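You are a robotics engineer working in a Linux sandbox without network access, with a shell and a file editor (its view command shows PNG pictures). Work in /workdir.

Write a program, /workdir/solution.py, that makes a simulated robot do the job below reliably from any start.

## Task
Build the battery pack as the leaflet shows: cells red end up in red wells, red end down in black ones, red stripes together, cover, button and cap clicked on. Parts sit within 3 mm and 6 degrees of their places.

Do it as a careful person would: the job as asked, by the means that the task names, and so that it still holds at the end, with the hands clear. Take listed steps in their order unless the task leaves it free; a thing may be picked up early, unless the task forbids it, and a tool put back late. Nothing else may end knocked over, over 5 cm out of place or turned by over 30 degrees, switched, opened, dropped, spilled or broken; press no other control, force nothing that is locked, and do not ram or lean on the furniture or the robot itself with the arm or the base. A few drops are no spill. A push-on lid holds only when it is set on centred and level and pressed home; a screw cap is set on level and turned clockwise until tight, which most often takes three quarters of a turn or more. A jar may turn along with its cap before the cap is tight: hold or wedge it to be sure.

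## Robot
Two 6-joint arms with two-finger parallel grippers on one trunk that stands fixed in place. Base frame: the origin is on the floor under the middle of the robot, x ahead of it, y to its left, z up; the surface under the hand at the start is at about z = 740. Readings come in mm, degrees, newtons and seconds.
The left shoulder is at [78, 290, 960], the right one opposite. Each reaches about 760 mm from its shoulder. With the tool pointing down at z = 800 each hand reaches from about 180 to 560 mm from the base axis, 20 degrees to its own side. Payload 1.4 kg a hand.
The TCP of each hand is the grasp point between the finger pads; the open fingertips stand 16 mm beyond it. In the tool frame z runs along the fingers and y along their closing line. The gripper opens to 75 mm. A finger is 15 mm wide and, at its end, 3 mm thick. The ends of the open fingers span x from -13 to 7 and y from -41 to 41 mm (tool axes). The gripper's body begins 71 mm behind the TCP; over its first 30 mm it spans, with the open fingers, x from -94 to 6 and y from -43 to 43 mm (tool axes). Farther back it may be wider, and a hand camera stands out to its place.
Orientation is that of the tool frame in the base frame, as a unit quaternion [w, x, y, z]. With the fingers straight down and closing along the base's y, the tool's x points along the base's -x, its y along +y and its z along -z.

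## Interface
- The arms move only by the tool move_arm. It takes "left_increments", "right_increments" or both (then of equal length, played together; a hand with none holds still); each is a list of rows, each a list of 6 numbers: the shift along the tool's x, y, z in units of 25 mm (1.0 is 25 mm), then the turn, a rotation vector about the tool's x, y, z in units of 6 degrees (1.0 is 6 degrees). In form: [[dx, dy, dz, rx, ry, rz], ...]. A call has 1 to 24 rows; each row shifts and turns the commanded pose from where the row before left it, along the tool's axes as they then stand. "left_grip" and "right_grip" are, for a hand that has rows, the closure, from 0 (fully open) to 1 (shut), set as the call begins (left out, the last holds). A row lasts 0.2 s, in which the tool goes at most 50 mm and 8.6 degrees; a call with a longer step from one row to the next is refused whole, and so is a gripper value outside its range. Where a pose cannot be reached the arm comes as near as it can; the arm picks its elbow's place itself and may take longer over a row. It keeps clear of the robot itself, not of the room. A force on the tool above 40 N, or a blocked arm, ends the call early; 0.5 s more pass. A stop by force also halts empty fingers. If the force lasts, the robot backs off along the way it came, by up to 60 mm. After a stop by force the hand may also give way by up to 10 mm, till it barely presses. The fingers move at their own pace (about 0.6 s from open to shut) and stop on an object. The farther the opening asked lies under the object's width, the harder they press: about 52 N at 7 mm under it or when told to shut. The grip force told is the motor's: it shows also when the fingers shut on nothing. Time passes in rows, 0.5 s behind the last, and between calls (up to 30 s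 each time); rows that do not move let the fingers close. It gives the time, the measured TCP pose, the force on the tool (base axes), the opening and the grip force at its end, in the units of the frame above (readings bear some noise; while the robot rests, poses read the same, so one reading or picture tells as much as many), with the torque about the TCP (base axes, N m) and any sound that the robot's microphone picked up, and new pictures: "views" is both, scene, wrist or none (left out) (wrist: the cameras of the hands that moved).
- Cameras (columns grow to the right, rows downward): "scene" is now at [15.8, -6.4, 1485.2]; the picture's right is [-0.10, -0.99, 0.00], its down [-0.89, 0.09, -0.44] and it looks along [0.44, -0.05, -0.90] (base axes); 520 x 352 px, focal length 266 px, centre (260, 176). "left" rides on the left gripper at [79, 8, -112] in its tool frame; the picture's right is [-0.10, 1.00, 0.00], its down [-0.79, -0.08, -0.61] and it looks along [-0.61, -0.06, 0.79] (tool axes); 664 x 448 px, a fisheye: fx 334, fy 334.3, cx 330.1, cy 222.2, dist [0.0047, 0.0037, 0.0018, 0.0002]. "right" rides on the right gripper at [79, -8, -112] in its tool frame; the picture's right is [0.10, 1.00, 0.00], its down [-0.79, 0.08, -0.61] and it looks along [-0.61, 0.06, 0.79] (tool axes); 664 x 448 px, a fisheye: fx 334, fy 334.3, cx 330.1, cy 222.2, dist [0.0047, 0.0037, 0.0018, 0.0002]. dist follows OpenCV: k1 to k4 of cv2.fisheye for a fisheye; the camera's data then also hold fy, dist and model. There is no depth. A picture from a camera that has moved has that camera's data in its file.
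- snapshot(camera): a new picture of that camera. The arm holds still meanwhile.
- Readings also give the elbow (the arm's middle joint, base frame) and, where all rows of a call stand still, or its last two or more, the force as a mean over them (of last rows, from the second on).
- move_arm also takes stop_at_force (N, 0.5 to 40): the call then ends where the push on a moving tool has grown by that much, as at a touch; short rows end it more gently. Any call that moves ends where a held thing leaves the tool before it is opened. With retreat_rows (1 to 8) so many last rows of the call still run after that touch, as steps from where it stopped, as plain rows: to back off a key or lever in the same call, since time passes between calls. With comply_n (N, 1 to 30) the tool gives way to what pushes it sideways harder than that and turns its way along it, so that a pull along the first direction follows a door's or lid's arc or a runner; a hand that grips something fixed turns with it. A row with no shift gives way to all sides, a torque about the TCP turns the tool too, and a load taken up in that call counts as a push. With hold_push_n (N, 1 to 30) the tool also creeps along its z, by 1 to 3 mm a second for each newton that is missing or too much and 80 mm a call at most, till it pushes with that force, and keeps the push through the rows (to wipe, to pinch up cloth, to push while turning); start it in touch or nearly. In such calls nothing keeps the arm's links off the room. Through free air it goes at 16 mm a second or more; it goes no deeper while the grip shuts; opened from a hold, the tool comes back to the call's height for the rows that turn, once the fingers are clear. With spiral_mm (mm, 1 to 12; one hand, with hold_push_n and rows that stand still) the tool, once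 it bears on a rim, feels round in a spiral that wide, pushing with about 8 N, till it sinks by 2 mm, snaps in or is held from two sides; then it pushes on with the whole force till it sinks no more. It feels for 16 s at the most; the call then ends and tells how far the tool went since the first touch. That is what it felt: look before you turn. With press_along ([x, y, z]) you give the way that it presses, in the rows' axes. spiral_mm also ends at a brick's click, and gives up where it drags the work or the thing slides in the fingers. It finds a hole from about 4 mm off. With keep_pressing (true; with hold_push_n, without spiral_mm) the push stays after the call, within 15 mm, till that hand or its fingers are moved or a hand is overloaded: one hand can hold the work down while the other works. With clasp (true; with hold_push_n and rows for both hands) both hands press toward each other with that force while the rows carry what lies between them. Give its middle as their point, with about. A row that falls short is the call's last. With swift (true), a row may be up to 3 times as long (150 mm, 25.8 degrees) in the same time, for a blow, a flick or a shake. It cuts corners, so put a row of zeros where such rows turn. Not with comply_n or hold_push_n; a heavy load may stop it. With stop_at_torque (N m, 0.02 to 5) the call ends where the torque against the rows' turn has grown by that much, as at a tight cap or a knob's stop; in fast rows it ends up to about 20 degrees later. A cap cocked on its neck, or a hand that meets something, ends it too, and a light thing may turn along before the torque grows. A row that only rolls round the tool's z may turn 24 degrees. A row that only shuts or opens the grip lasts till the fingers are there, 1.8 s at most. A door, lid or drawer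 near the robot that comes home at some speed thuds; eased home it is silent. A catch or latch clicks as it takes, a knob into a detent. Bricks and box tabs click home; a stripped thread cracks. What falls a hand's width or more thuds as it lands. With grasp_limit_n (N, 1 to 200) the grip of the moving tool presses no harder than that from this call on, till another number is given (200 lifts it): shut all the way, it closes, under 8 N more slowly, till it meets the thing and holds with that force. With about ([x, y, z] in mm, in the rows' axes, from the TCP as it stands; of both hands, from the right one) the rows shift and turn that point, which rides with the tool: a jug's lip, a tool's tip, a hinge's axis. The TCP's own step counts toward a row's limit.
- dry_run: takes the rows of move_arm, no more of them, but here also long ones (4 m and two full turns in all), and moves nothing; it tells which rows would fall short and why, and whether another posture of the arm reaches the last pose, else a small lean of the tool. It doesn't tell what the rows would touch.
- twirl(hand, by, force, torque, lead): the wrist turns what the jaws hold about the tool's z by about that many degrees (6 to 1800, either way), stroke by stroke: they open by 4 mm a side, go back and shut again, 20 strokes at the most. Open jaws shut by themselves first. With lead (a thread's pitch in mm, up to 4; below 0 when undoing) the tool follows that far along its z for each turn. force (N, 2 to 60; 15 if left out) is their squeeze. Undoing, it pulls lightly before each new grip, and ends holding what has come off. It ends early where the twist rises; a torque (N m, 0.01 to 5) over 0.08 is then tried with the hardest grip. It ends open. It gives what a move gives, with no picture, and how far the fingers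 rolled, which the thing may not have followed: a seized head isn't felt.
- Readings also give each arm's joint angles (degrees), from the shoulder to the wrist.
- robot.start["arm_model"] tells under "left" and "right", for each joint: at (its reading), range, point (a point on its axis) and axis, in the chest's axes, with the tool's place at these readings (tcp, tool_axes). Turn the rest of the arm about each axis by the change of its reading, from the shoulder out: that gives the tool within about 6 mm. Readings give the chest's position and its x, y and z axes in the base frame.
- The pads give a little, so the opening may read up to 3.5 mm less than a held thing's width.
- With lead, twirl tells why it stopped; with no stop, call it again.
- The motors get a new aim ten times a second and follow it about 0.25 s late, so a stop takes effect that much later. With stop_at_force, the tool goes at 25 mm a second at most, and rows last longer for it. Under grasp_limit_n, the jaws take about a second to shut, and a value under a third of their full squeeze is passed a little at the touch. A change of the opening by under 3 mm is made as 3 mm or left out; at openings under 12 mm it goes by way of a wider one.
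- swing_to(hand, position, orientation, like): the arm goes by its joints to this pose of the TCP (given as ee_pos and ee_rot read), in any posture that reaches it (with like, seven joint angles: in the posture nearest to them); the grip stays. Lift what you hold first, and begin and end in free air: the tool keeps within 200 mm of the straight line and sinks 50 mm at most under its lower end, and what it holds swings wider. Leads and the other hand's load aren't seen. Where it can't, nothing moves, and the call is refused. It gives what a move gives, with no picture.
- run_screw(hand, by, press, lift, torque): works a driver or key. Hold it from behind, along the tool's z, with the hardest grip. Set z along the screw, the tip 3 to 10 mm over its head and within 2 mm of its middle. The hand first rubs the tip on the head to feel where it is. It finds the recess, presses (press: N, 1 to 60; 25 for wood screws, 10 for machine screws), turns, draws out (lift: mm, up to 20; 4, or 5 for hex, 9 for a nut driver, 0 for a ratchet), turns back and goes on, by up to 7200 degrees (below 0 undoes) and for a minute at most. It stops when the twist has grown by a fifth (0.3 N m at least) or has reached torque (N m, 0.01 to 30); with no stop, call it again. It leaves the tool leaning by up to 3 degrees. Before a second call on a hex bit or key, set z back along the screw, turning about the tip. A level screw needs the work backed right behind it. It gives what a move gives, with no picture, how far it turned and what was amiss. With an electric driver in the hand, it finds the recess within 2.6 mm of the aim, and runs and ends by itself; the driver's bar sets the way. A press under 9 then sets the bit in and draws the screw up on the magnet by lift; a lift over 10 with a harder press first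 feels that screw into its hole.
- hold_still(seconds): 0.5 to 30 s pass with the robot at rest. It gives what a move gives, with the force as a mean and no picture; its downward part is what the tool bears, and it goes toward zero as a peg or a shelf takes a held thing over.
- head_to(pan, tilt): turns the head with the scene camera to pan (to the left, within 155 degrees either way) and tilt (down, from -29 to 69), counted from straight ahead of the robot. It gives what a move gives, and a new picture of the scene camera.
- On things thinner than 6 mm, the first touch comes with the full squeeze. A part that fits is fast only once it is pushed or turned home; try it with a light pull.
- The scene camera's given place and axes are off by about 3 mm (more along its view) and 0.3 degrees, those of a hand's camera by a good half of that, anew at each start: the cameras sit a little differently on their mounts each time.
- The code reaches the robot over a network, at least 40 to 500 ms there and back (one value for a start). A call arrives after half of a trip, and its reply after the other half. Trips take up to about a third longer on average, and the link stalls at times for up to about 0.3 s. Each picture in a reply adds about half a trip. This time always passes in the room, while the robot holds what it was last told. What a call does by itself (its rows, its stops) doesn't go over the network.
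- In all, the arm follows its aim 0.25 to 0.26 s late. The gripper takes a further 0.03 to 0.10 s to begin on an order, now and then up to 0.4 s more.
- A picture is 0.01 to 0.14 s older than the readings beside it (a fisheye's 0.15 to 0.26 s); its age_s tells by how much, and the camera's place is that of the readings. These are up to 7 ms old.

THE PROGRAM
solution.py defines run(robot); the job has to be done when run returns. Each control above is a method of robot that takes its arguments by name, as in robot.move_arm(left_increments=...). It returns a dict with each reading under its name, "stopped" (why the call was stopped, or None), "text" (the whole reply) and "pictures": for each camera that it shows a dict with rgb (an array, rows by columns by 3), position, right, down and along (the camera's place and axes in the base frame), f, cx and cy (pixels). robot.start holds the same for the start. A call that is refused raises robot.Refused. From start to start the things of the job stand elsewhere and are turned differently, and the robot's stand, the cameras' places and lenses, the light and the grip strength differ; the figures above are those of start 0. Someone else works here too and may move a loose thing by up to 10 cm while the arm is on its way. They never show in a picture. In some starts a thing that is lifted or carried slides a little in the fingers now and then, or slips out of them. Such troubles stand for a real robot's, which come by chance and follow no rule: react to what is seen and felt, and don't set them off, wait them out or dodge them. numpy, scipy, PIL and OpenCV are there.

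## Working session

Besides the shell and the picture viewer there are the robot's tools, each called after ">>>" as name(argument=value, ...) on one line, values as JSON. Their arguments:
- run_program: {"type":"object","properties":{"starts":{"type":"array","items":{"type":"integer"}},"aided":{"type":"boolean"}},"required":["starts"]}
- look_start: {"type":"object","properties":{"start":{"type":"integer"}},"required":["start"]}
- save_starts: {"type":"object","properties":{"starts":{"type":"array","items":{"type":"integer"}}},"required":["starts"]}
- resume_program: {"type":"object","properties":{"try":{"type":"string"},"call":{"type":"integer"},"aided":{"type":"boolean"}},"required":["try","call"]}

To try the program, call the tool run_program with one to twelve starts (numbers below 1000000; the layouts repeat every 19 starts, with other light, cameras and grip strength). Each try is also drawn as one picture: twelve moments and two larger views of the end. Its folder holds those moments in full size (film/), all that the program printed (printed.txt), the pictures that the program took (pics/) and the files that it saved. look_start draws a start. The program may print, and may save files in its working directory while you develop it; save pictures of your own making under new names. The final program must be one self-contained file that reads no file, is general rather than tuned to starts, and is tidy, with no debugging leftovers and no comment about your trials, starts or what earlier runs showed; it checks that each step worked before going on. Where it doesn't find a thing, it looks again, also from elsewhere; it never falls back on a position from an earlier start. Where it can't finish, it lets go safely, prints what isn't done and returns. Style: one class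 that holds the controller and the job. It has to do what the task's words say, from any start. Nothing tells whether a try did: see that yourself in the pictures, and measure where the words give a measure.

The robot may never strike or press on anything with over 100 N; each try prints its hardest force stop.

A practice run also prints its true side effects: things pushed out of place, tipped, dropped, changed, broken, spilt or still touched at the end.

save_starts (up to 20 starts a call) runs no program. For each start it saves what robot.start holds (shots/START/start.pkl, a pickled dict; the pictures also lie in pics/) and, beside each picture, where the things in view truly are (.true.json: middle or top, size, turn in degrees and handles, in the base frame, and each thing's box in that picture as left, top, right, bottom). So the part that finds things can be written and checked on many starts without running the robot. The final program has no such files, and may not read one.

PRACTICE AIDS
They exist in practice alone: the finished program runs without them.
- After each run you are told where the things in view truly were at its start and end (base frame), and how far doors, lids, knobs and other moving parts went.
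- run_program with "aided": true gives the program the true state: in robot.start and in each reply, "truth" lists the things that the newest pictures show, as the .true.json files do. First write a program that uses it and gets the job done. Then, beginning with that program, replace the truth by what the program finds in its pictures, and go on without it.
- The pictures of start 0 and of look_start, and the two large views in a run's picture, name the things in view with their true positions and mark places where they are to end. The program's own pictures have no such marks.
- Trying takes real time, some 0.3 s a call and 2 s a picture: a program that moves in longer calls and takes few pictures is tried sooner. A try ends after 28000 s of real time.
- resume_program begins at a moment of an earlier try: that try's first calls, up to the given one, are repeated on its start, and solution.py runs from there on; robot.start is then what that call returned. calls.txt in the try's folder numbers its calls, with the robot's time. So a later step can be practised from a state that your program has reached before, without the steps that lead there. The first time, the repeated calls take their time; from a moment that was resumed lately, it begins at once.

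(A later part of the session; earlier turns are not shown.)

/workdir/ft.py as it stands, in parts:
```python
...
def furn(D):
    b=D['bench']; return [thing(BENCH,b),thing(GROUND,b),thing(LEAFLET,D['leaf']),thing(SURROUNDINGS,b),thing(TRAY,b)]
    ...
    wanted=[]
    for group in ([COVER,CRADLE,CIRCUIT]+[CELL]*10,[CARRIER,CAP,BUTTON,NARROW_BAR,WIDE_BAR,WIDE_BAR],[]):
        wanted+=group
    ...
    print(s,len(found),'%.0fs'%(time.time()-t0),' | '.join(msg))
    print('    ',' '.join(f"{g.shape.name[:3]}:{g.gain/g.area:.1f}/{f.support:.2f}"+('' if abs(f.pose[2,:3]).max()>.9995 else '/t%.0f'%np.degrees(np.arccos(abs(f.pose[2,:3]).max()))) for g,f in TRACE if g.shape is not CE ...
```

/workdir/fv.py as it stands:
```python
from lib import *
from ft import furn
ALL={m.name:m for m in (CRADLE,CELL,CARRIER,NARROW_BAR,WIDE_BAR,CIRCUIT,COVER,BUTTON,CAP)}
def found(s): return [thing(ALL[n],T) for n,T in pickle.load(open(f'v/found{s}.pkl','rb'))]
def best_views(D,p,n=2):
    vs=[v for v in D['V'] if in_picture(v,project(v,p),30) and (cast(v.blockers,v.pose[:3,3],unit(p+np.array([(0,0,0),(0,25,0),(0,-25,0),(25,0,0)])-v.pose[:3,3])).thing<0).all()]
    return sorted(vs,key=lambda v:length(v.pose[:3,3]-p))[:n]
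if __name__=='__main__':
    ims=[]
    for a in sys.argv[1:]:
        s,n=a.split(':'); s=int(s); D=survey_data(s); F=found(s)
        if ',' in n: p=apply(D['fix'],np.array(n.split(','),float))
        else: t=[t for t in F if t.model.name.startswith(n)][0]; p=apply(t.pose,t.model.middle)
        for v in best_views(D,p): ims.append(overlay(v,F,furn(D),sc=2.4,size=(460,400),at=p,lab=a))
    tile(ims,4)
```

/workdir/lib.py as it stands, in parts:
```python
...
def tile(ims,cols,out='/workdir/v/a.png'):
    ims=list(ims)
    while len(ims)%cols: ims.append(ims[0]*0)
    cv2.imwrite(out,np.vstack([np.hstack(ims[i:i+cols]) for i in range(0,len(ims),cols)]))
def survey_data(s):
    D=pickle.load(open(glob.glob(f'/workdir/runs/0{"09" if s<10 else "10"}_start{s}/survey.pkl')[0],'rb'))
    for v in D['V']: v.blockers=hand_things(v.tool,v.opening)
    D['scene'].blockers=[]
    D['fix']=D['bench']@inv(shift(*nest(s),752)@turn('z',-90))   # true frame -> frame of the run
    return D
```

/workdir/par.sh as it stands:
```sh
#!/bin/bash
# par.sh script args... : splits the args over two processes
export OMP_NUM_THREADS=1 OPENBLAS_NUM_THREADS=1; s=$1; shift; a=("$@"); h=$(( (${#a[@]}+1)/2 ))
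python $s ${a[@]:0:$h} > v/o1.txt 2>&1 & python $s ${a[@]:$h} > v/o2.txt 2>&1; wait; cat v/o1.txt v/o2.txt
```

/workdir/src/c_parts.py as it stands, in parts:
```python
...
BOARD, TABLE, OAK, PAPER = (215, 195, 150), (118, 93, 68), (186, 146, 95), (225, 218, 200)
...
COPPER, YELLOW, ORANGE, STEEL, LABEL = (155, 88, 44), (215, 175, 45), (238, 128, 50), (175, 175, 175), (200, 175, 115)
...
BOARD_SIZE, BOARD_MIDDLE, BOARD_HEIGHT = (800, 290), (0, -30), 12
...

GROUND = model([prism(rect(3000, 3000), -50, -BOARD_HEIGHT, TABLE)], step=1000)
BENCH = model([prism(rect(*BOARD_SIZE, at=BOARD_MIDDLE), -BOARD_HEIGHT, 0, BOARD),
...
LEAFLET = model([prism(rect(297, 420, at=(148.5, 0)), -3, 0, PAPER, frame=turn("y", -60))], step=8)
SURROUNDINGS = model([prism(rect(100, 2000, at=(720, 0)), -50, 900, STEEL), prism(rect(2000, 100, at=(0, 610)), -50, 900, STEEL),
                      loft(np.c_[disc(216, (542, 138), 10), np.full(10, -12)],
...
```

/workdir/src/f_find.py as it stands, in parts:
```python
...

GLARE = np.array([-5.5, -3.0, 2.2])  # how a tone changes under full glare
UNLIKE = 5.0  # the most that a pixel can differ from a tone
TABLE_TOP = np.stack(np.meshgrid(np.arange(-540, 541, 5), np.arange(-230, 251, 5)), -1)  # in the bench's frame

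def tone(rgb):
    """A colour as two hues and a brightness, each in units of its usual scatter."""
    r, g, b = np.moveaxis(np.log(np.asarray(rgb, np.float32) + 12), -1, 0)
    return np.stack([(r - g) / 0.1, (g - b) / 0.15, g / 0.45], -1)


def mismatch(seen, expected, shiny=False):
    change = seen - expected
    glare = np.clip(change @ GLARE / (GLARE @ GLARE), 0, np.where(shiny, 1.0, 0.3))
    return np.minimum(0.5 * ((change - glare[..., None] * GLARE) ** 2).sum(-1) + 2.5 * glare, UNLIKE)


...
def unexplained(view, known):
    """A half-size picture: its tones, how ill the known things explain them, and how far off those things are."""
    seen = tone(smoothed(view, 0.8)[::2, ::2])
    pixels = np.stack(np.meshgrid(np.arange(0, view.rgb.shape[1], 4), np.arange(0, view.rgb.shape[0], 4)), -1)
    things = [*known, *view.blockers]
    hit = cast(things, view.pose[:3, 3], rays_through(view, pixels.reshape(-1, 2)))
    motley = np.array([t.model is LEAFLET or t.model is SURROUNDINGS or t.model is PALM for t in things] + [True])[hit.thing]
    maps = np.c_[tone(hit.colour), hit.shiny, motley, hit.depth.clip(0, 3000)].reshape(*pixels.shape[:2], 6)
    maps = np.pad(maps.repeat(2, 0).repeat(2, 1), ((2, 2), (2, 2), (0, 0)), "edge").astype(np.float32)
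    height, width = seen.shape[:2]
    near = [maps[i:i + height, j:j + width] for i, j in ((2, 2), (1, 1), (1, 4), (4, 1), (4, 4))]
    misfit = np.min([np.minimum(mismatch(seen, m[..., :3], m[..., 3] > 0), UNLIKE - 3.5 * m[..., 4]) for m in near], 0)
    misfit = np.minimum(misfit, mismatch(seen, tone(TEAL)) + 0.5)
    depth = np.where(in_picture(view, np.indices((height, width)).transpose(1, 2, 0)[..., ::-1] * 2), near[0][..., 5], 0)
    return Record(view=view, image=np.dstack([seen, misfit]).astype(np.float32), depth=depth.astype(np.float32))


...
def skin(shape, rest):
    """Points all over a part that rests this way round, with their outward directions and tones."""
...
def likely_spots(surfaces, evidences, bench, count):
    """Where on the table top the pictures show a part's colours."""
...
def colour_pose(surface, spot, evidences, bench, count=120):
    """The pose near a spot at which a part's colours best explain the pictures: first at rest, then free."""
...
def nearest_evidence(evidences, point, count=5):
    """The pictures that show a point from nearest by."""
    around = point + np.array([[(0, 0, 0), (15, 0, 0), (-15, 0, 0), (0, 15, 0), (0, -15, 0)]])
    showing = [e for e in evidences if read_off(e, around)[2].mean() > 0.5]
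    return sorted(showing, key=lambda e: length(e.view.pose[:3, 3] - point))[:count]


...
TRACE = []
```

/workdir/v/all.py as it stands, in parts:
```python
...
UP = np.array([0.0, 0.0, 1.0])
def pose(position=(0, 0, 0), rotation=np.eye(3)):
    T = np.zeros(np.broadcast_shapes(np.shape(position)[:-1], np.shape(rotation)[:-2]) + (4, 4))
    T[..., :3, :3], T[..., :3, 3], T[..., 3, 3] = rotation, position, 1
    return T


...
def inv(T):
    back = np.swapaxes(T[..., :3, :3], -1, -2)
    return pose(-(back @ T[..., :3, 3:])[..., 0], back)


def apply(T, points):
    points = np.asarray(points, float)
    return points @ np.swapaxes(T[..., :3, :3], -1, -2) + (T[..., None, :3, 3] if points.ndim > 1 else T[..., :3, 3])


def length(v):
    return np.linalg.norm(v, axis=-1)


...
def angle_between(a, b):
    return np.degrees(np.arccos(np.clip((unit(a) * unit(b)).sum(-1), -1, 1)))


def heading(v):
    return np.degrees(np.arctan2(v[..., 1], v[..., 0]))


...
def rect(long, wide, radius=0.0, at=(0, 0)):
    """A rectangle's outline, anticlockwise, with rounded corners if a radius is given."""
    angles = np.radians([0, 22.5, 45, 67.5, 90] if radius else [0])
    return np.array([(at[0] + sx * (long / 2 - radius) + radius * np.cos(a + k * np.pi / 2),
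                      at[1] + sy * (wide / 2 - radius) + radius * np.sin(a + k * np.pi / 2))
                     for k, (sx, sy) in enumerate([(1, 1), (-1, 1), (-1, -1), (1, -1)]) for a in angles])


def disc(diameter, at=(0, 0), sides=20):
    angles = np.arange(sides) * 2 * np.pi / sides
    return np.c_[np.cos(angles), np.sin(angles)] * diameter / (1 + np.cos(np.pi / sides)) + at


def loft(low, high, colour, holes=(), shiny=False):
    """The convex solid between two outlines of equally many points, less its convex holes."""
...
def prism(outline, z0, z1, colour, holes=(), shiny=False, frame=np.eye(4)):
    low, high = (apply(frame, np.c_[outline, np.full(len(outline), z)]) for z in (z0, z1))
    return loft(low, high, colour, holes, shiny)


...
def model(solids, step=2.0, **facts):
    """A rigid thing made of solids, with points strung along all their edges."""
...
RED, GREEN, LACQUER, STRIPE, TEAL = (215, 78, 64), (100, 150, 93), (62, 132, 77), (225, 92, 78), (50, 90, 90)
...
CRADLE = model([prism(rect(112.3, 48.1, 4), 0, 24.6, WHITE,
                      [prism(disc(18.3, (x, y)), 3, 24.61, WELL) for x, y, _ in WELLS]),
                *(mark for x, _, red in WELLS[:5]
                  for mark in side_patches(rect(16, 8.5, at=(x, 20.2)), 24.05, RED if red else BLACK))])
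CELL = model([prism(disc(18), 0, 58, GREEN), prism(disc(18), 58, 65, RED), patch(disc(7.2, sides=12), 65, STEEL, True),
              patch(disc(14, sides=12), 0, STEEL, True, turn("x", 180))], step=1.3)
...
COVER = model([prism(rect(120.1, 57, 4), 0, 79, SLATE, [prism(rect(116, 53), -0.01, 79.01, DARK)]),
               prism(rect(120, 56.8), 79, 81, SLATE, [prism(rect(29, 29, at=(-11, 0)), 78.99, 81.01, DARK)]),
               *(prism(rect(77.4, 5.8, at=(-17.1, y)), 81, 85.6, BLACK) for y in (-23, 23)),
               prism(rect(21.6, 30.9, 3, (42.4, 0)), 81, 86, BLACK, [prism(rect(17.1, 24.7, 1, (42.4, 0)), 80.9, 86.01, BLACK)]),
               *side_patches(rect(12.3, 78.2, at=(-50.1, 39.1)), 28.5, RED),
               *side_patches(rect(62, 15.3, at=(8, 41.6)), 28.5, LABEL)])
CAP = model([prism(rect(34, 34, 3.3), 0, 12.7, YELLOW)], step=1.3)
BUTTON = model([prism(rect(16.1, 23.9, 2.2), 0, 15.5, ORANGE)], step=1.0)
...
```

```bash
cd /workdir; sed -i 's/(\[COVER,CRADLE,CIRCUIT\]+\[CELL\]\*10,/([COVER,CIRCUIT],[CRADLE]+[CELL]*10,/' ft.py; ./par.sh ft.py $(seq 0 18)
```

```text
0 19 31s wide bus bar e[ 0.7 -1.9 -0.9] tilt 0/0 dyaw -0
     cov:2.2/0.83 cir:0.5/0.84 cra:0.9/0.89 cel:1.3/0.46/t18 cel:1.3/0.45/t11 cel:1.1/0.48/t25 cel:1.4/0.28 con:2.3/0.88 wid:2.9/0.93 cap:1.7/0.70 wid:2.1/0.93 nar:2.5/0.87 but:2.4/0.88
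1 18 40s MISSING cradle
     cov:2.5/0.75 cir:2.7/0.23 cir:2.8/0.22/t10 cir:1.0/0.24 cra:1.1/0.32 cra:0.8/0.38 cir:0.7/0.83 con:2.4/0.87 wid:2.7/0.90 wid:2.7/0.88 cap:2.3/0.87 but:2.6/0.82 nar:2.2/0.85
2 19 31s 
     cov:2.3/0.77/t7 cir:1.5/0.80 cra:1.0/0.90 con:2.5/0.84 cap:2.6/0.82 wid:2.8/0.91 wid:2.8/0.84 nar:2.6/0.88 but:2.3/0.81
3 19 38s cell e[  0.2 -49.9   0. ] tilt 0/180 dyaw 0
     cov:2.5/0.74/t7 cir:2.8/0.20 cir:2.7/0.20 cir:2.4/0.26 cra:0.8/0.86 cir:0.6/0.82 cel:1.8/0.10 con:2.3/0.85 wid:2.8/0.90 cap:2.3/0.94 wid:1.5/0.83 nar:2.5/0.86 but:2.4/0.90 cel:1.3/0.30
4 19 31s cell e[28.1 44.8  0.3] tilt 0/180 dyaw 0
     cov:2.2/0.82 cir:0.6/0.85 cra:0.9/0.87 con:2.5/0.89 wid:2.9/0.88 cap:2.3/0.78 wid:1.7/0.79 but:2.4/0.79 nar:2.5/0.88
5 19 41s 
     cov:2.3/0.86 cir:2.6/0.43 cir:2.7/0.37 cra:1.1/0.43/t3 cra:1.1/0.44 cra:0.9/0.90 cir:1.2/0.83 cel:1.2/0.46/t15 con:2.5/0.90 cap:2.2/0.84 wid:1.3/0.89 wid:1.1/0.88 but:1.9/0.92 nar:1.3/0.89
6 19 29s 
     cov:2.2/0.84 cir:0.9/0.82 cra:0.9/0.89 con:2.5/0.82 wid:2.2/0.78 wid:2.3/0.81/t29 cap:1.2/0.69 nar:2.4/0.83 but:2.4/0.89
7 19 32s 
     cov:2.5/0.86 cir:0.8/0.80 cra:1.3/0.37/t6 cra:1.2/0.39/t5 cra:0.6/0.86 cel:1.1/0.55/t9 cel:0.9/0.49/t5 cel:0.7/0.49/t43 con:2.6/0.86 wid:2.6/0.83 cap:2.3/0.80 wid:2.1/0.84 nar:2.4/0.82 but:2.6/0.85
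8 15 79s cell e[ 0.4 49.9  0.2] tilt 180/0 dyaw 0 | cell e[ 0.3 49.9 -0.1] tilt 0/0 dyaw 0 | cell e[  0.1 -50.1   0.2] tilt 180/0 dyaw 0 | cell e[0.7 1.2 0.6] tilt 177/180 dyaw 0 | cell e[ 50.8 -99.   12.3] tilt 180/0 dyaw 0 | circuit board e[ 244.1 -101.5  -21.6] tilt 0/0 dyaw -72
     cov:2.5/0.76/t6 cir:2.5/0.66 cra:0.9/0.84 cel:1.5/0.28/t25 cel:1.4/0.27/t22 cel:1.5/0.27/t30 cel:1.4/0.28/t23 cel:1.4/0.24/t18 cel:1.6/0.31 cel:1.3/0.36/t38 cel:1.7/0.22/t36 cel:1.8/0.30/t44 cel:1.2/0.38/t17 cel:1.4/0.22/t42 cel:1.4/0.29/t35 cel:1.1/0.37 cel:1.5/0.31/t26 cel:1.4/0.24/t40 cel:1.2/0.22/t45 cel:1.2/0.34/t42 cel:1.2/0.30/t32 cel:1.0/0.26/t19 cel:0.9/0.29/t38 cel:0.6/0.30/t19 cel:0.4/0.36/t15 con:2.2/0.73/t11 wid:2.9/0.90 cap:2.4/0.76 cel:1.5/0.28/t25 cel:1.4/0.27/t22 cel:1.5/0.27/t30 cel:1.4/0.28/t23 cel:1.4/0.24/t18 cel:1.6/0.31 wid:1.6/0.82 cel:1.3/0.36/t38 cel:1.7/0.22/t36 but:2.8/0.86 cel:1.8/0.30/t44 nar:2.5/0.84 cel:1.2/0.38/t17 cel:1.4/0.22/t42 cel:1.4/0.29/t35 cel:1.1/0.37 cel:1.5/0.31/t26 cel:1.4/0.24/t40 cel:1.2/0.22/t45 cel:1.2/0.34/t42 cel:1.2/0.30/t32 cel:1.0/0.26/t19 cel:0.9/0.29/t38 cel:0.6/0.30/t19 cel:0.4/0.36/t15 cel:1.5/0.28/t25 cel:1.4/0.27/t22 cel:1.5/0.27/t30 cel:1.4/0.28/t23 cel:1.4/0.24/t18 cel:1.6/0.31 cel:1.3/0.36/t38 cel:1.7/0.22/t36 cel:1.8/0.30/t44 cel:1.2/0.38/t17 cel:1.4/0.22/t42 cel:1.4/0.29/t35 cel:1.1/0.37 cel:1.5/0.31/t26 cel:1.4/0.24/t40 cel:1.2/0.22/t45 cel:1.2/0.34/t42 cel:1.2/0.30/t32 cel:1.0/0.26/t19 cel:0.9/0.29/t38 cel:0.6/0.30/t19 cel:0.4/0.36/t15
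9 19 32s 
     cov:2.5/0.81 cir:1.4/0.79 cra:1.3/0.29 cra:1.2/0.29 cra:0.7/0.95 con:2.5/0.82 wid:2.9/0.90 wid:2.8/0.91 cap:2.4/0.81 but:2.5/0.89 nar:2.3/0.91
10 19 29s cell e[ -0.1 -49.9   0. ] tilt 0/0 dyaw 0
     cov:2.2/0.77 cir:0.7/0.80 cra:0.8/0.87 cel:1.2/0.39/t18 con:2.5/0.75/t12 cap:2.7/0.93 wid:1.9/0.81 wid:2.5/0.81/t29 but:2.2/0.80 nar:1.8/0.86
11 18 46s MISSING circuit board
     cov:2.2/0.81/t8 cir:2.8/0.30/t21 cir:2.8/0.32 cra:0.9/0.87 cir:2.8/0.30/t21 cir:2.8/0.32 cel:1.5/0.28 cel:1.5/0.28 cel:1.5/0.22 cel:1.4/0.31/t20 cel:1.6/0.34/t45 cel:1.4/0.30/t41 cel:1.2/0.27/t50 cel:1.3/0.24 cel:0.9/0.21 cel:1.1/0.37/t42 cir:1.4/0.12 cel:0.9/0.21/t20 cel:0.7/0.26/t29 con:2.3/0.82 cap:2.6/0.84 wid:2.8/0.83 wid:2.3/0.87/t28 nar:2.4/0.87 but:2.5/0.89
12 19 34s cell e[  0.2 -49.9   0.5] tilt 0/180 dyaw 0
     cov:2.0/0.82 cir:0.8/0.81 cra:1.2/0.32/t25 cra:1.2/0.39/t27 cra:0.4/0.85/t14 cel:1.0/0.47/t20 con:2.5/0.84 cap:2.8/0.87/t17 wid:2.7/0.89 wid:1.8/0.76 but:2.3/0.85 nar:1.4/0.84
13 19 36s cell e[ 0.1 50.1  0.3] tilt 180/0 dyaw 0
     cov:2.3/0.82 cir:1.7/0.28/t12 cir:2.8/0.18 cra:1.2/0.34/t12 cra:1.2/0.31 cir:0.8/0.82 cra:0.7/0.85 con:2.5/0.79 cap:2.2/0.83 wid:2.1/0.87 wid:1.7/0.86 nar:2.4/0.82 but:2.6/0.85
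14 19 35s 
     cov:2.2/0.77 cir:1.7/0.82 cra:1.3/0.34/t4 cra:1.2/0.36/t20 cra:0.8/0.93 con:2.6/0.86 wid:2.9/0.91 wid:2.9/0.92 cap:2.1/0.78 nar:2.5/0.86 but:2.3/0.95
15 19 45s 
     cov:2.2/0.74 cir:2.2/0.27 cir:2.8/0.29 cra:1.3/0.44/t3 cra:1.2/0.36 cra:0.9/0.92 cir:2.2/0.27 cir:2.8/0.29 cel:1.6/0.37/t24 cel:1.6/0.34/t22 cel:1.6/0.33 cel:1.6/0.36/t14 cir:0.5/0.82 con:2.6/0.81 wid:2.8/0.89 cap:2.5/0.94 wid:1.6/0.87 but:2.4/0.83 cel:1.7/0.29 cel:1.0/0.49 cel:0.9/0.40/t12 cel:0.9/0.35 nar:1.4/0.82
16 19 31s cell e[ 59.8 -33.3   0.4] tilt 180/0 dyaw 0
     cov:2.3/0.76/t7 cir:1.0/0.86 cra:1.2/0.43 cra:1.1/0.41 cra:0.7/0.84 cel:0.9/0.34/t9 cel:0.5/0.47/t40 cel:0.9/0.37/t12 con:2.6/0.85 wid:2.9/0.91/t16 wid:2.7/0.89 cap:2.2/0.78 nar:2.4/0.86 but:1.9/0.87
17 19 39s cell e[ 38.1 -53.9   0.6] tilt 180/0 dyaw 0
     cov:2.4/0.67/t7 cir:2.3/0.37 cir:2.7/0.31 cra:0.8/0.91 cir:2.7/0.22 cel:1.7/0.22/t33 cel:1.7/0.28/t29 cel:1.7/0.28/t19 cir:2.7/0.31 cel:1.7/0.31/t28 cel:1.7/0.31/t21 cel:1.7/0.26/t32 cir:0.5/0.76 con:2.2/0.78 wid:2.9/0.84 wid:2.4/0.76 cap:1.8/0.78 nar:2.5/0.83 but:2.7/0.81
18 19 37s cell e[  0.1 -49.6   0.2] tilt 0/180 dyaw 0
     cov:2.5/0.77 cir:2.6/0.20 cra:1.2/0.47 cra:1.2/0.46 cir:0.9/0.82 cra:0.7/0.89 cel:1.0/0.24 con:2.5/0.84 cap:2.9/0.82/t18 wid:2.4/0.89 wid:1.9/0.81 but:2.7/0.87 nar:1.9/0.80 cel:1.0/0.47 cel:1.0/0.45/t15
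```

```bash
cd /workdir; python - <<'E'
p='/workdir/src/f_find.py'; s=open(p).read()
s=s.replace('''GLARE = np.array([-5.5, -3.0, 2.2])  # how a tone changes under full glare
''','')
s=s.replace('''    change = seen - expected
    glare = np.clip(change @ GLARE / (GLARE @ GLARE), 0, np.where(shiny, 1.0, 0.3))
    return np.minimum(0.5 * ((change - glare[..., None] * GLARE) ** 2).sum(-1) + 2.5 * glare, UNLIKE)
''','''    """How unlike two tones are, with allowance for glare."""
    change, to_white = seen - expected, tone((255, 255, 250)) - expected
    glare = np.clip((change * to_white).sum(-1) / (to_white ** 2).sum(-1), 0, np.where(shiny, np.float32(1), np.float32(0.3)))
    return np.minimum(0.5 * ((change - glare[..., None] * to_white) ** 2).sum(-1) + 2.5 * glare, UNLIKE)
''')
s=s.replace("mismatch(seen, tone(TEAL)) + 0.5)","mismatch(seen, tone(TEAL)) + 1)")
open(p,'w').write(s)
p='/workdir/ft.py'; s=open(p).read()
s=s.replace("for g,f in TRACE if g.shape is not CELL or f.support<.55)","for g,f in TRACE if (g.shape is not CELL and (f.support<.75 or g.gain/g.area<1.2) or f.support<.6))[:260]")
open(p,'w').write(s)
E
./par.sh ft.py $(seq 0 18)
```

```text
0 19 32s wide bus bar e[ 0.7 -2.  -1. ] tilt 0/0 dyaw -0
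     cra:1.1/0.89
1 18 51s MISSING cradle
     cra:1.1/0.39/t15 cra:1.1/0.33/t14 cra:1.2/0.09/t36 cra:0.7/0.05/t44 cra:0.6/0.06/t32 cra:1.2/0.09/t36 cra:0.7/0.05/t44 cra:0.6/0.07 cra:1.2/0.09/t36 cra:0.7/0.05/t44 cra:0.6/0.07 cra:0.6/0.33/t3 cra:0.5/0.04
2 19 33s 
     
3 19 34s 
     cov:2.6/0.74/t7 cra:1.1/0.86
4 19 33s 
     cra:1.1/0.87
5 19 35s 
     cra:1.2/0.32/t9 cra:1.1/0.90 wid:1.2/0.88
6 19 32s 
     cra:1.0/0.89 cap:1.8/0.69
7 19 37s 
     cra:1.3/0.39/t3 cra:1.3/0.40/t4 cra:1.0/0.88
8 19 35s 
     cra:1.1/0.84 con:2.4/0.73/t11
9 19 33s 
     cra:1.2/0.95
10 19 31s 
     cra:1.0/0.87 con:2.4/0.73/t12
11 19 34s 
     cra:1.1/0.87
12 19 37s 
     cra:1.2/0.36 cra:0.8/0.85/t14
13 19 35s 
     cra:1.3/0.37/t9 cra:1.3/0.35/t12 cra:1.0/0.87
14 19 36s 
     cov:2.3/0.74 cra:1.4/0.36/t2 cra:1.4/0.42/t7 cra:1.1/0.93
15 19 36s 
     cra:1.4/0.36 cra:1.4/0.44/t3 cra:1.1/0.92
16 19 33s 
     cra:1.3/0.43 cra:1.3/0.41 cra:0.9/0.84
17 19 34s 
     cov:2.5/0.67/t7 cra:0.9/0.91
18 19 38s 
     cra:1.4/0.47 cra:1.3/0.37/t18 cra:1.1/0.89
```

```bash
cd /workdir; cat > t.py <<'E'
from fv import *
for s in (1,15):
  D=survey_data(s); known=furn(D)+[t for t in found(s) if t.model is not CRADLE]; ev=[unexplained(v,known) for v in D['V']]
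  su=[skin(CRADLE,r) for r in CRADLE.rests]; print([(len(s.points),s.tones[s.main]) for s in su])
  for sp in likely_spots(su,ev,D['bench'],5)+[apply(D['fix'],(189,378,740))]*(s==1):
    near=nearest_evidence(ev,sp+UP*17); print(apply(inv(D['bench']),sp),len(near),[(apply(inv(D['fix'])@g.pose,CRADLE.middle),heading(g.pose[:3,0]).round(),round(g.gain),round(g.area)) for g in (colour_pose(s,sp,near,D['bench']) for s in su if near)])
  if s==1:
    tile([cv2.resize((e.image[::-1,::-1,3]*50).astype('u1'),None,fx=1.5,fy=1.5) for e in ev[:8]],4)
E
python t.py
```

```text
[(180, array([[ 0.2,  0.6, 12.2],
       [ 1.1,  0.2, 10.6],
       [ 0.8,  1.6, 10.9]], dtype=float32))]
[-315. -200.  -12.] 3 [(array([ 99.1, 325. , 756.1]), np.float64(70.0), 3774, 3226)]
[-540. -200.  -12.] 4 [(array([176.5, 611.7, 750.5]), np.float64(-167.0), 3156, 4749)]
[-540. -135.  -12.] 4 [(array([219.6, 610.2, 753.5]), np.float64(179.0), 3114, 5384)]
[-380. -200.  -12.] 4 [(array([152.2, 389.2, 755.7]), np.float64(-180.0), 2439, 3829)]
[-540.   25.  -12.] 5 [(array([402.6, 661.2, 749.6]), np.float64(122.0), 2338, 4337)]
[-334. -197.  -12.] 3 [(array([101.7, 337.2, 752.2]), np.float64(-105.0), 3492, 3243)]
[(180, array([[ 0.2,  0.6, 12.2],
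       [ 1.1,  0.2, 10.6],
       [ 0.8,  1.6, 10.9]], dtype=float32))]
[-170.   25.   -0.] 5 [(array([478.9, 258.5, 764.7]), np.float64(-12.0), 6041, 5302)]
[-155.   85.   -0.] 5 [(array([479.7, 259.8, 763.2]), np.float64(169.0), 6408, 5708)]
[-540. -200.  -12.] 4 [(array([219.2, 673.4, 755.9]), np.float64(11.0), 3140, 5188)]
[-540.   -5.  -12.] 5 [(array([420.5, 664.6, 747.6]), np.float64(3.0), 2098, 4220)]
[-540.   60.  -12.] 5 [(array([506. , 671.6, 752.6]), np.float64(-180.0), 1802, 4989)]
```

View /workdir/v/a.png

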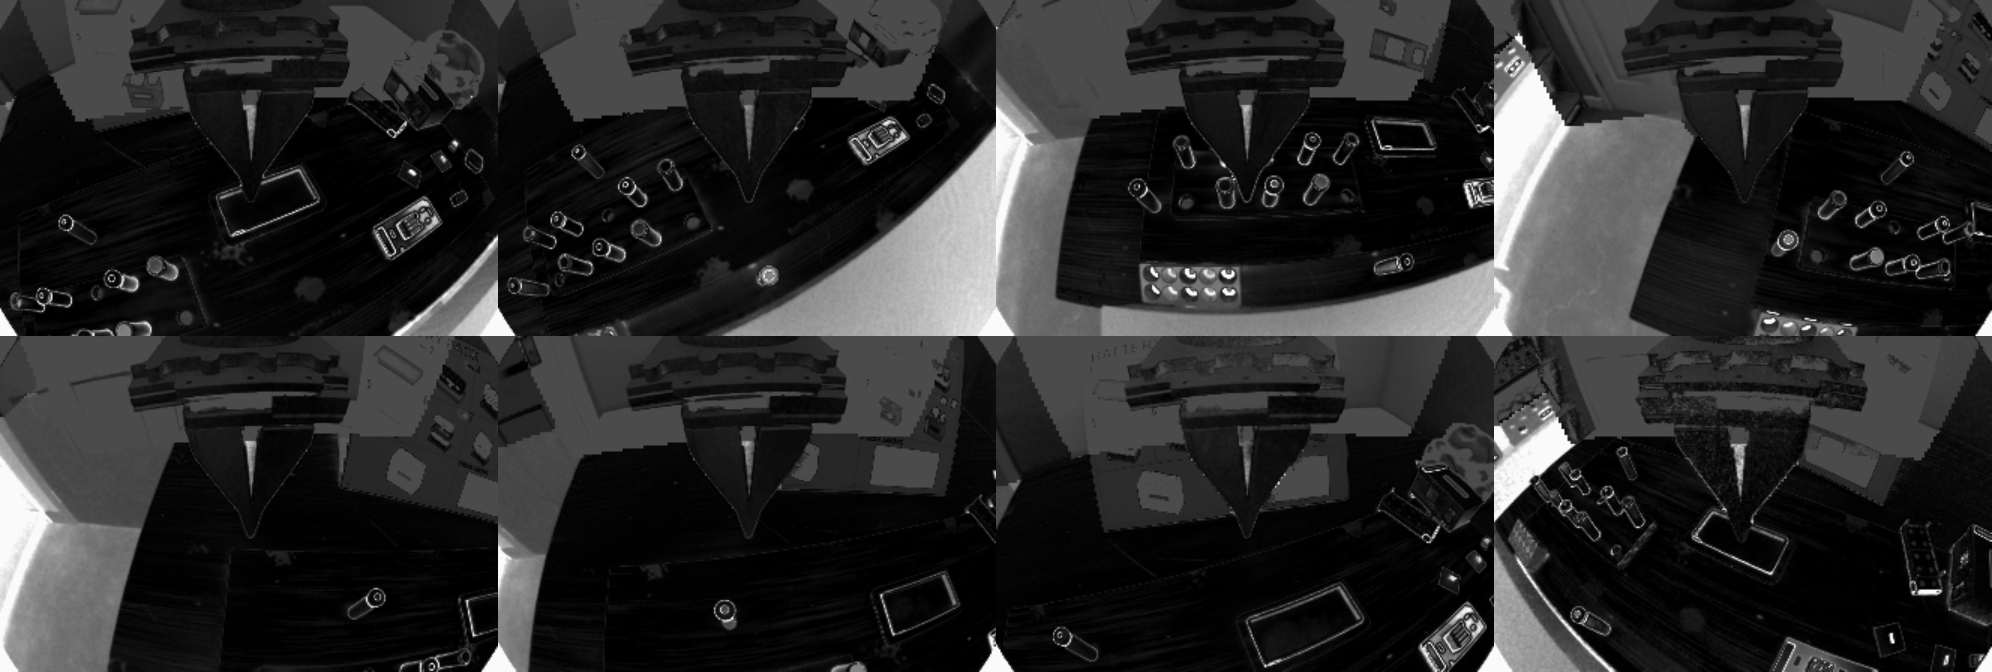

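```bash
cd /workdir; python - <<'E'
p='/workdir/src/c_parts.py'; s=open(p).read()
s=s.replace("GROUND = model([prism(rect(3000, 3000), -50, -BOARD_HEIGHT, TABLE)], step=1000)","GROUND = model([prism(rect(1200, 785, at=(60, 162)), -50, -BOARD_HEIGHT, TABLE)], step=1000)")
a=s.index('SURROUNDINGS = '); b=s.index('TRAY = ')
s=s[:a]+'''SURROUNDINGS = model([prism(rect(100, 2000, at=(720, 0)), -50, 900, STEEL),  # the walls to the right and behind
                      prism(rect(2000, 100, at=(0, 610)), -50, 900, STEEL),
                      prism(rect(3000, 3000), -50, -BOARD_HEIGHT - 0.5, STEEL),  # the robot's stand
                      loft(np.c_[disc(216, (542, 138), 10), np.full(10, -12)],  # a heap of cloth
                           np.c_[disc(130, (545, 135), 10), np.full(10, 120)], TEAL)], step=1000)
'''+s[b:]
open(p,'w').write(s)
p='/workdir/src/f_find.py'; s=open(p).read()
s=s.replace("UNLIKE - 3.5 * m[..., 4]","UNLIKE - 4.2 * m[..., 4]").replace("np.arange(-540, 541, 5)","np.arange(-530, 641, 5)")
open(p,'w').write(s)
E
./par.sh ft.py $(seq 0 18) | grep -v '^ *$'
```

```text
0 19 30s wide bus bar e[ 0.7 -2.  -1. ] tilt 0/0 dyaw -0
     cra:1.3/0.32/t18 cra:1.1/0.89
1 19 34s 
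     cra:1.1/0.39/t15 cra:1.1/0.33/t14 cra:0.8/0.88/t16
2 19 34s 
3 19 35s 
     cov:2.6/0.74/t7 cra:1.1/0.86
4 19 33s 
     cra:1.1/0.87
5 19 37s 
     cra:1.2/0.32/t9 cra:1.1/0.90 wid:1.2/0.88
6 19 37s 
     cra:1.0/0.89 cap:1.8/0.69
7 19 36s 
     cra:1.3/0.39/t3 cra:1.3/0.40/t4 cra:1.0/0.88
8 19 31s 
     cra:1.1/0.84 con:2.4/0.73/t11
9 19 35s 
     cra:1.2/0.95
10 19 30s 
     cra:1.0/0.87
11 19 31s 
     cra:1.1/0.87
12 19 37s 
     cra:1.2/0.31 cra:1.2/0.36 cra:0.8/0.16 cra:0.8/0.85/t14
13 19 36s 
     cra:1.3/0.37/t9 cra:1.3/0.35/t12 cra:1.0/0.87
14 19 35s 
     cra:1.4/0.36/t2 cra:1.4/0.42/t7 cra:1.1/0.93
15 19 38s 
     cra:1.4/0.36 cra:1.4/0.44/t3 cra:1.1/0.92
16 19 39s 
     cra:1.3/0.43 cra:1.3/0.41 cra:0.9/0.84
17 19 33s 
     cov:2.5/0.67/t7 cra:0.9/0.91
18 19 34s 
     cra:1.4/0.47 cra:1.3/0.37/t18 cra:1.1/0.89
```

```bash
cd /workdir; cat > t.py <<'E'
from fv import *
for s in range(19):
    D=survey_data(s); F=found(s); c=[t for t in F if t.model is COVER][0]; B=inv(D['bench'])@c.pose; m=apply(c.pose,COVER.middle); w=m-(60,-300,0)
    print(s,'bench',apply(B,COVER.middle).round(),'base',m.round(),'r %.0f'%length(w[:2]),'out %.0f'%heading(w),'top dir %.0f (z %.2f)'%(heading(c.pose[:3,2]),c.pose[2,2]),'rel %.0f'%((heading(c.pose[:3,2])-heading(w)+180)%360-180),'x dir %.0f'%heading(c.pose[:3,0]),'yz %.2f'%c.pose[2,1], 'nest r %.0f/%.0f'%tuple(length(D['bench'][:2,3]-(60,y)) for y in(300,-300)), [ (t.model.name,int(angle_between(t.pose[:3,2],UP))) for t in F if t.model in(CAP,BUTTON) and t.pose[2,2]<.999] if 0 else '')
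E
python t.py; python fv.py 8:button 12:cap 18:cap 17:cover 9:cover 1:cover
```

```text
0 bench [315.  65.  44.] base [ 449. -370.  794.] r 396 out -10 top dir 44 (z 1.00) rel 54 x dir -90 yz -0.00 nest r 481/406 
1 bench [355.  74.  29.] base [ 461. -314.  780.] r 402 out -2 top dir 86 (z -0.00) rel 88 x dir 176 yz 1.00 nest r 416/472 
2 bench [326. 145.  25.] base [ 681. -236.  776.] r 625 out 6 top dir -62 (z -0.04) rel -68 x dir 28 yz 0.99 nest r 520/616 
3 bench [355. 148.  25.] base [ 585. -363.  776.] r 529 out -7 top dir 139 (z 0.08) rel 146 x dir -131 yz 0.99 nest r 488/477 
4 bench [315.  65.  44.] base [ 452. -374.  790.] r 399 out -11 top dir 18 (z 1.00) rel 29 x dir -90 yz -0.00 nest r 487/407 
5 bench [268.  70.  29.] base [ 556. -223.  776.] r 502 out 9 top dir -86 (z 0.00) rel -94 x dir 4 yz 1.00 nest r 497/549 
6 bench [315.  65.  44.] base [ 551. -218.  804.] r 498 out 9 top dir 72 (z 1.00) rel 63 x dir -90 yz -0.00 nest r 473/583 
7 bench [315.  65.  44.] base [ 503. -322.  795.] r 443 out -3 top dir 75 (z 1.00) rel 78 x dir -90 yz -0.00 nest r 487/479 
8 bench [277. 153.  24.] base [ 540. -232.  776.] r 485 out 8 top dir 108 (z 0.03) rel 100 x dir -162 yz 0.99 nest r 415/476 
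9 bench [323. 112.  29.] base [ 651. -382.  784.] r 597 out -8 top dir -116 (z -0.00) rel -109 x dir -26 yz 1.00 nest r 599/537 
10 bench [315.  65.  43.] base [ 443. -225.  797.] r 390 out 11 top dir 50 (z 1.00) rel 39 x dir -90 yz -0.00 nest r 381/503 
11 bench [355. 136.  26.] base [ 624. -414.  778.] r 575 out -11 top dir -133 (z 0.09) rel -122 x dir -43 yz 0.99 nest r 559/491 
12 bench [315.  65.  43.] base [ 452. -221.  791.] r 400 out 11 top dir 19 (z 1.00) rel 7 x dir -90 yz -0.00 nest r 386/512 
13 bench [342.  69.  29.] base [ 508. -298.  782.] r 448 out 0 top dir -23 (z 0.01) rel -23 x dir 67 yz 1.00 nest r 459/513 
14 bench [347. 105.  29.] base [ 633. -203.  782.] r 581 out 10 top dir -28 (z 0.01) rel -37 x dir 62 yz 1.00 nest r 495/647 
15 bench [360.  73.  28.] base [ 509. -262.  785.] r 451 out 5 top dir 155 (z -0.00) rel 150 x dir -115 yz 1.00 nest r 426/547 
16 bench [331. 149.  24.] base [ 587. -185.  782.] r 540 out 12 top dir -142 (z 0.09) rel -154 x dir -52 yz 0.99 nest r 410/587 
17 bench [302. 145.  25.] base [ 583. -359.  777.] r 527 out -6 top dir 157 (z 0.11) rel 163 x dir -113 yz 0.99 nest r 520/449 
18 bench [304.  90.  29.] base [ 528. -160.  781.] r 489 out 17 top dir 117 (z -0.00) rel 101 x dir -153 yz 1.00 nest r 409/583 
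```

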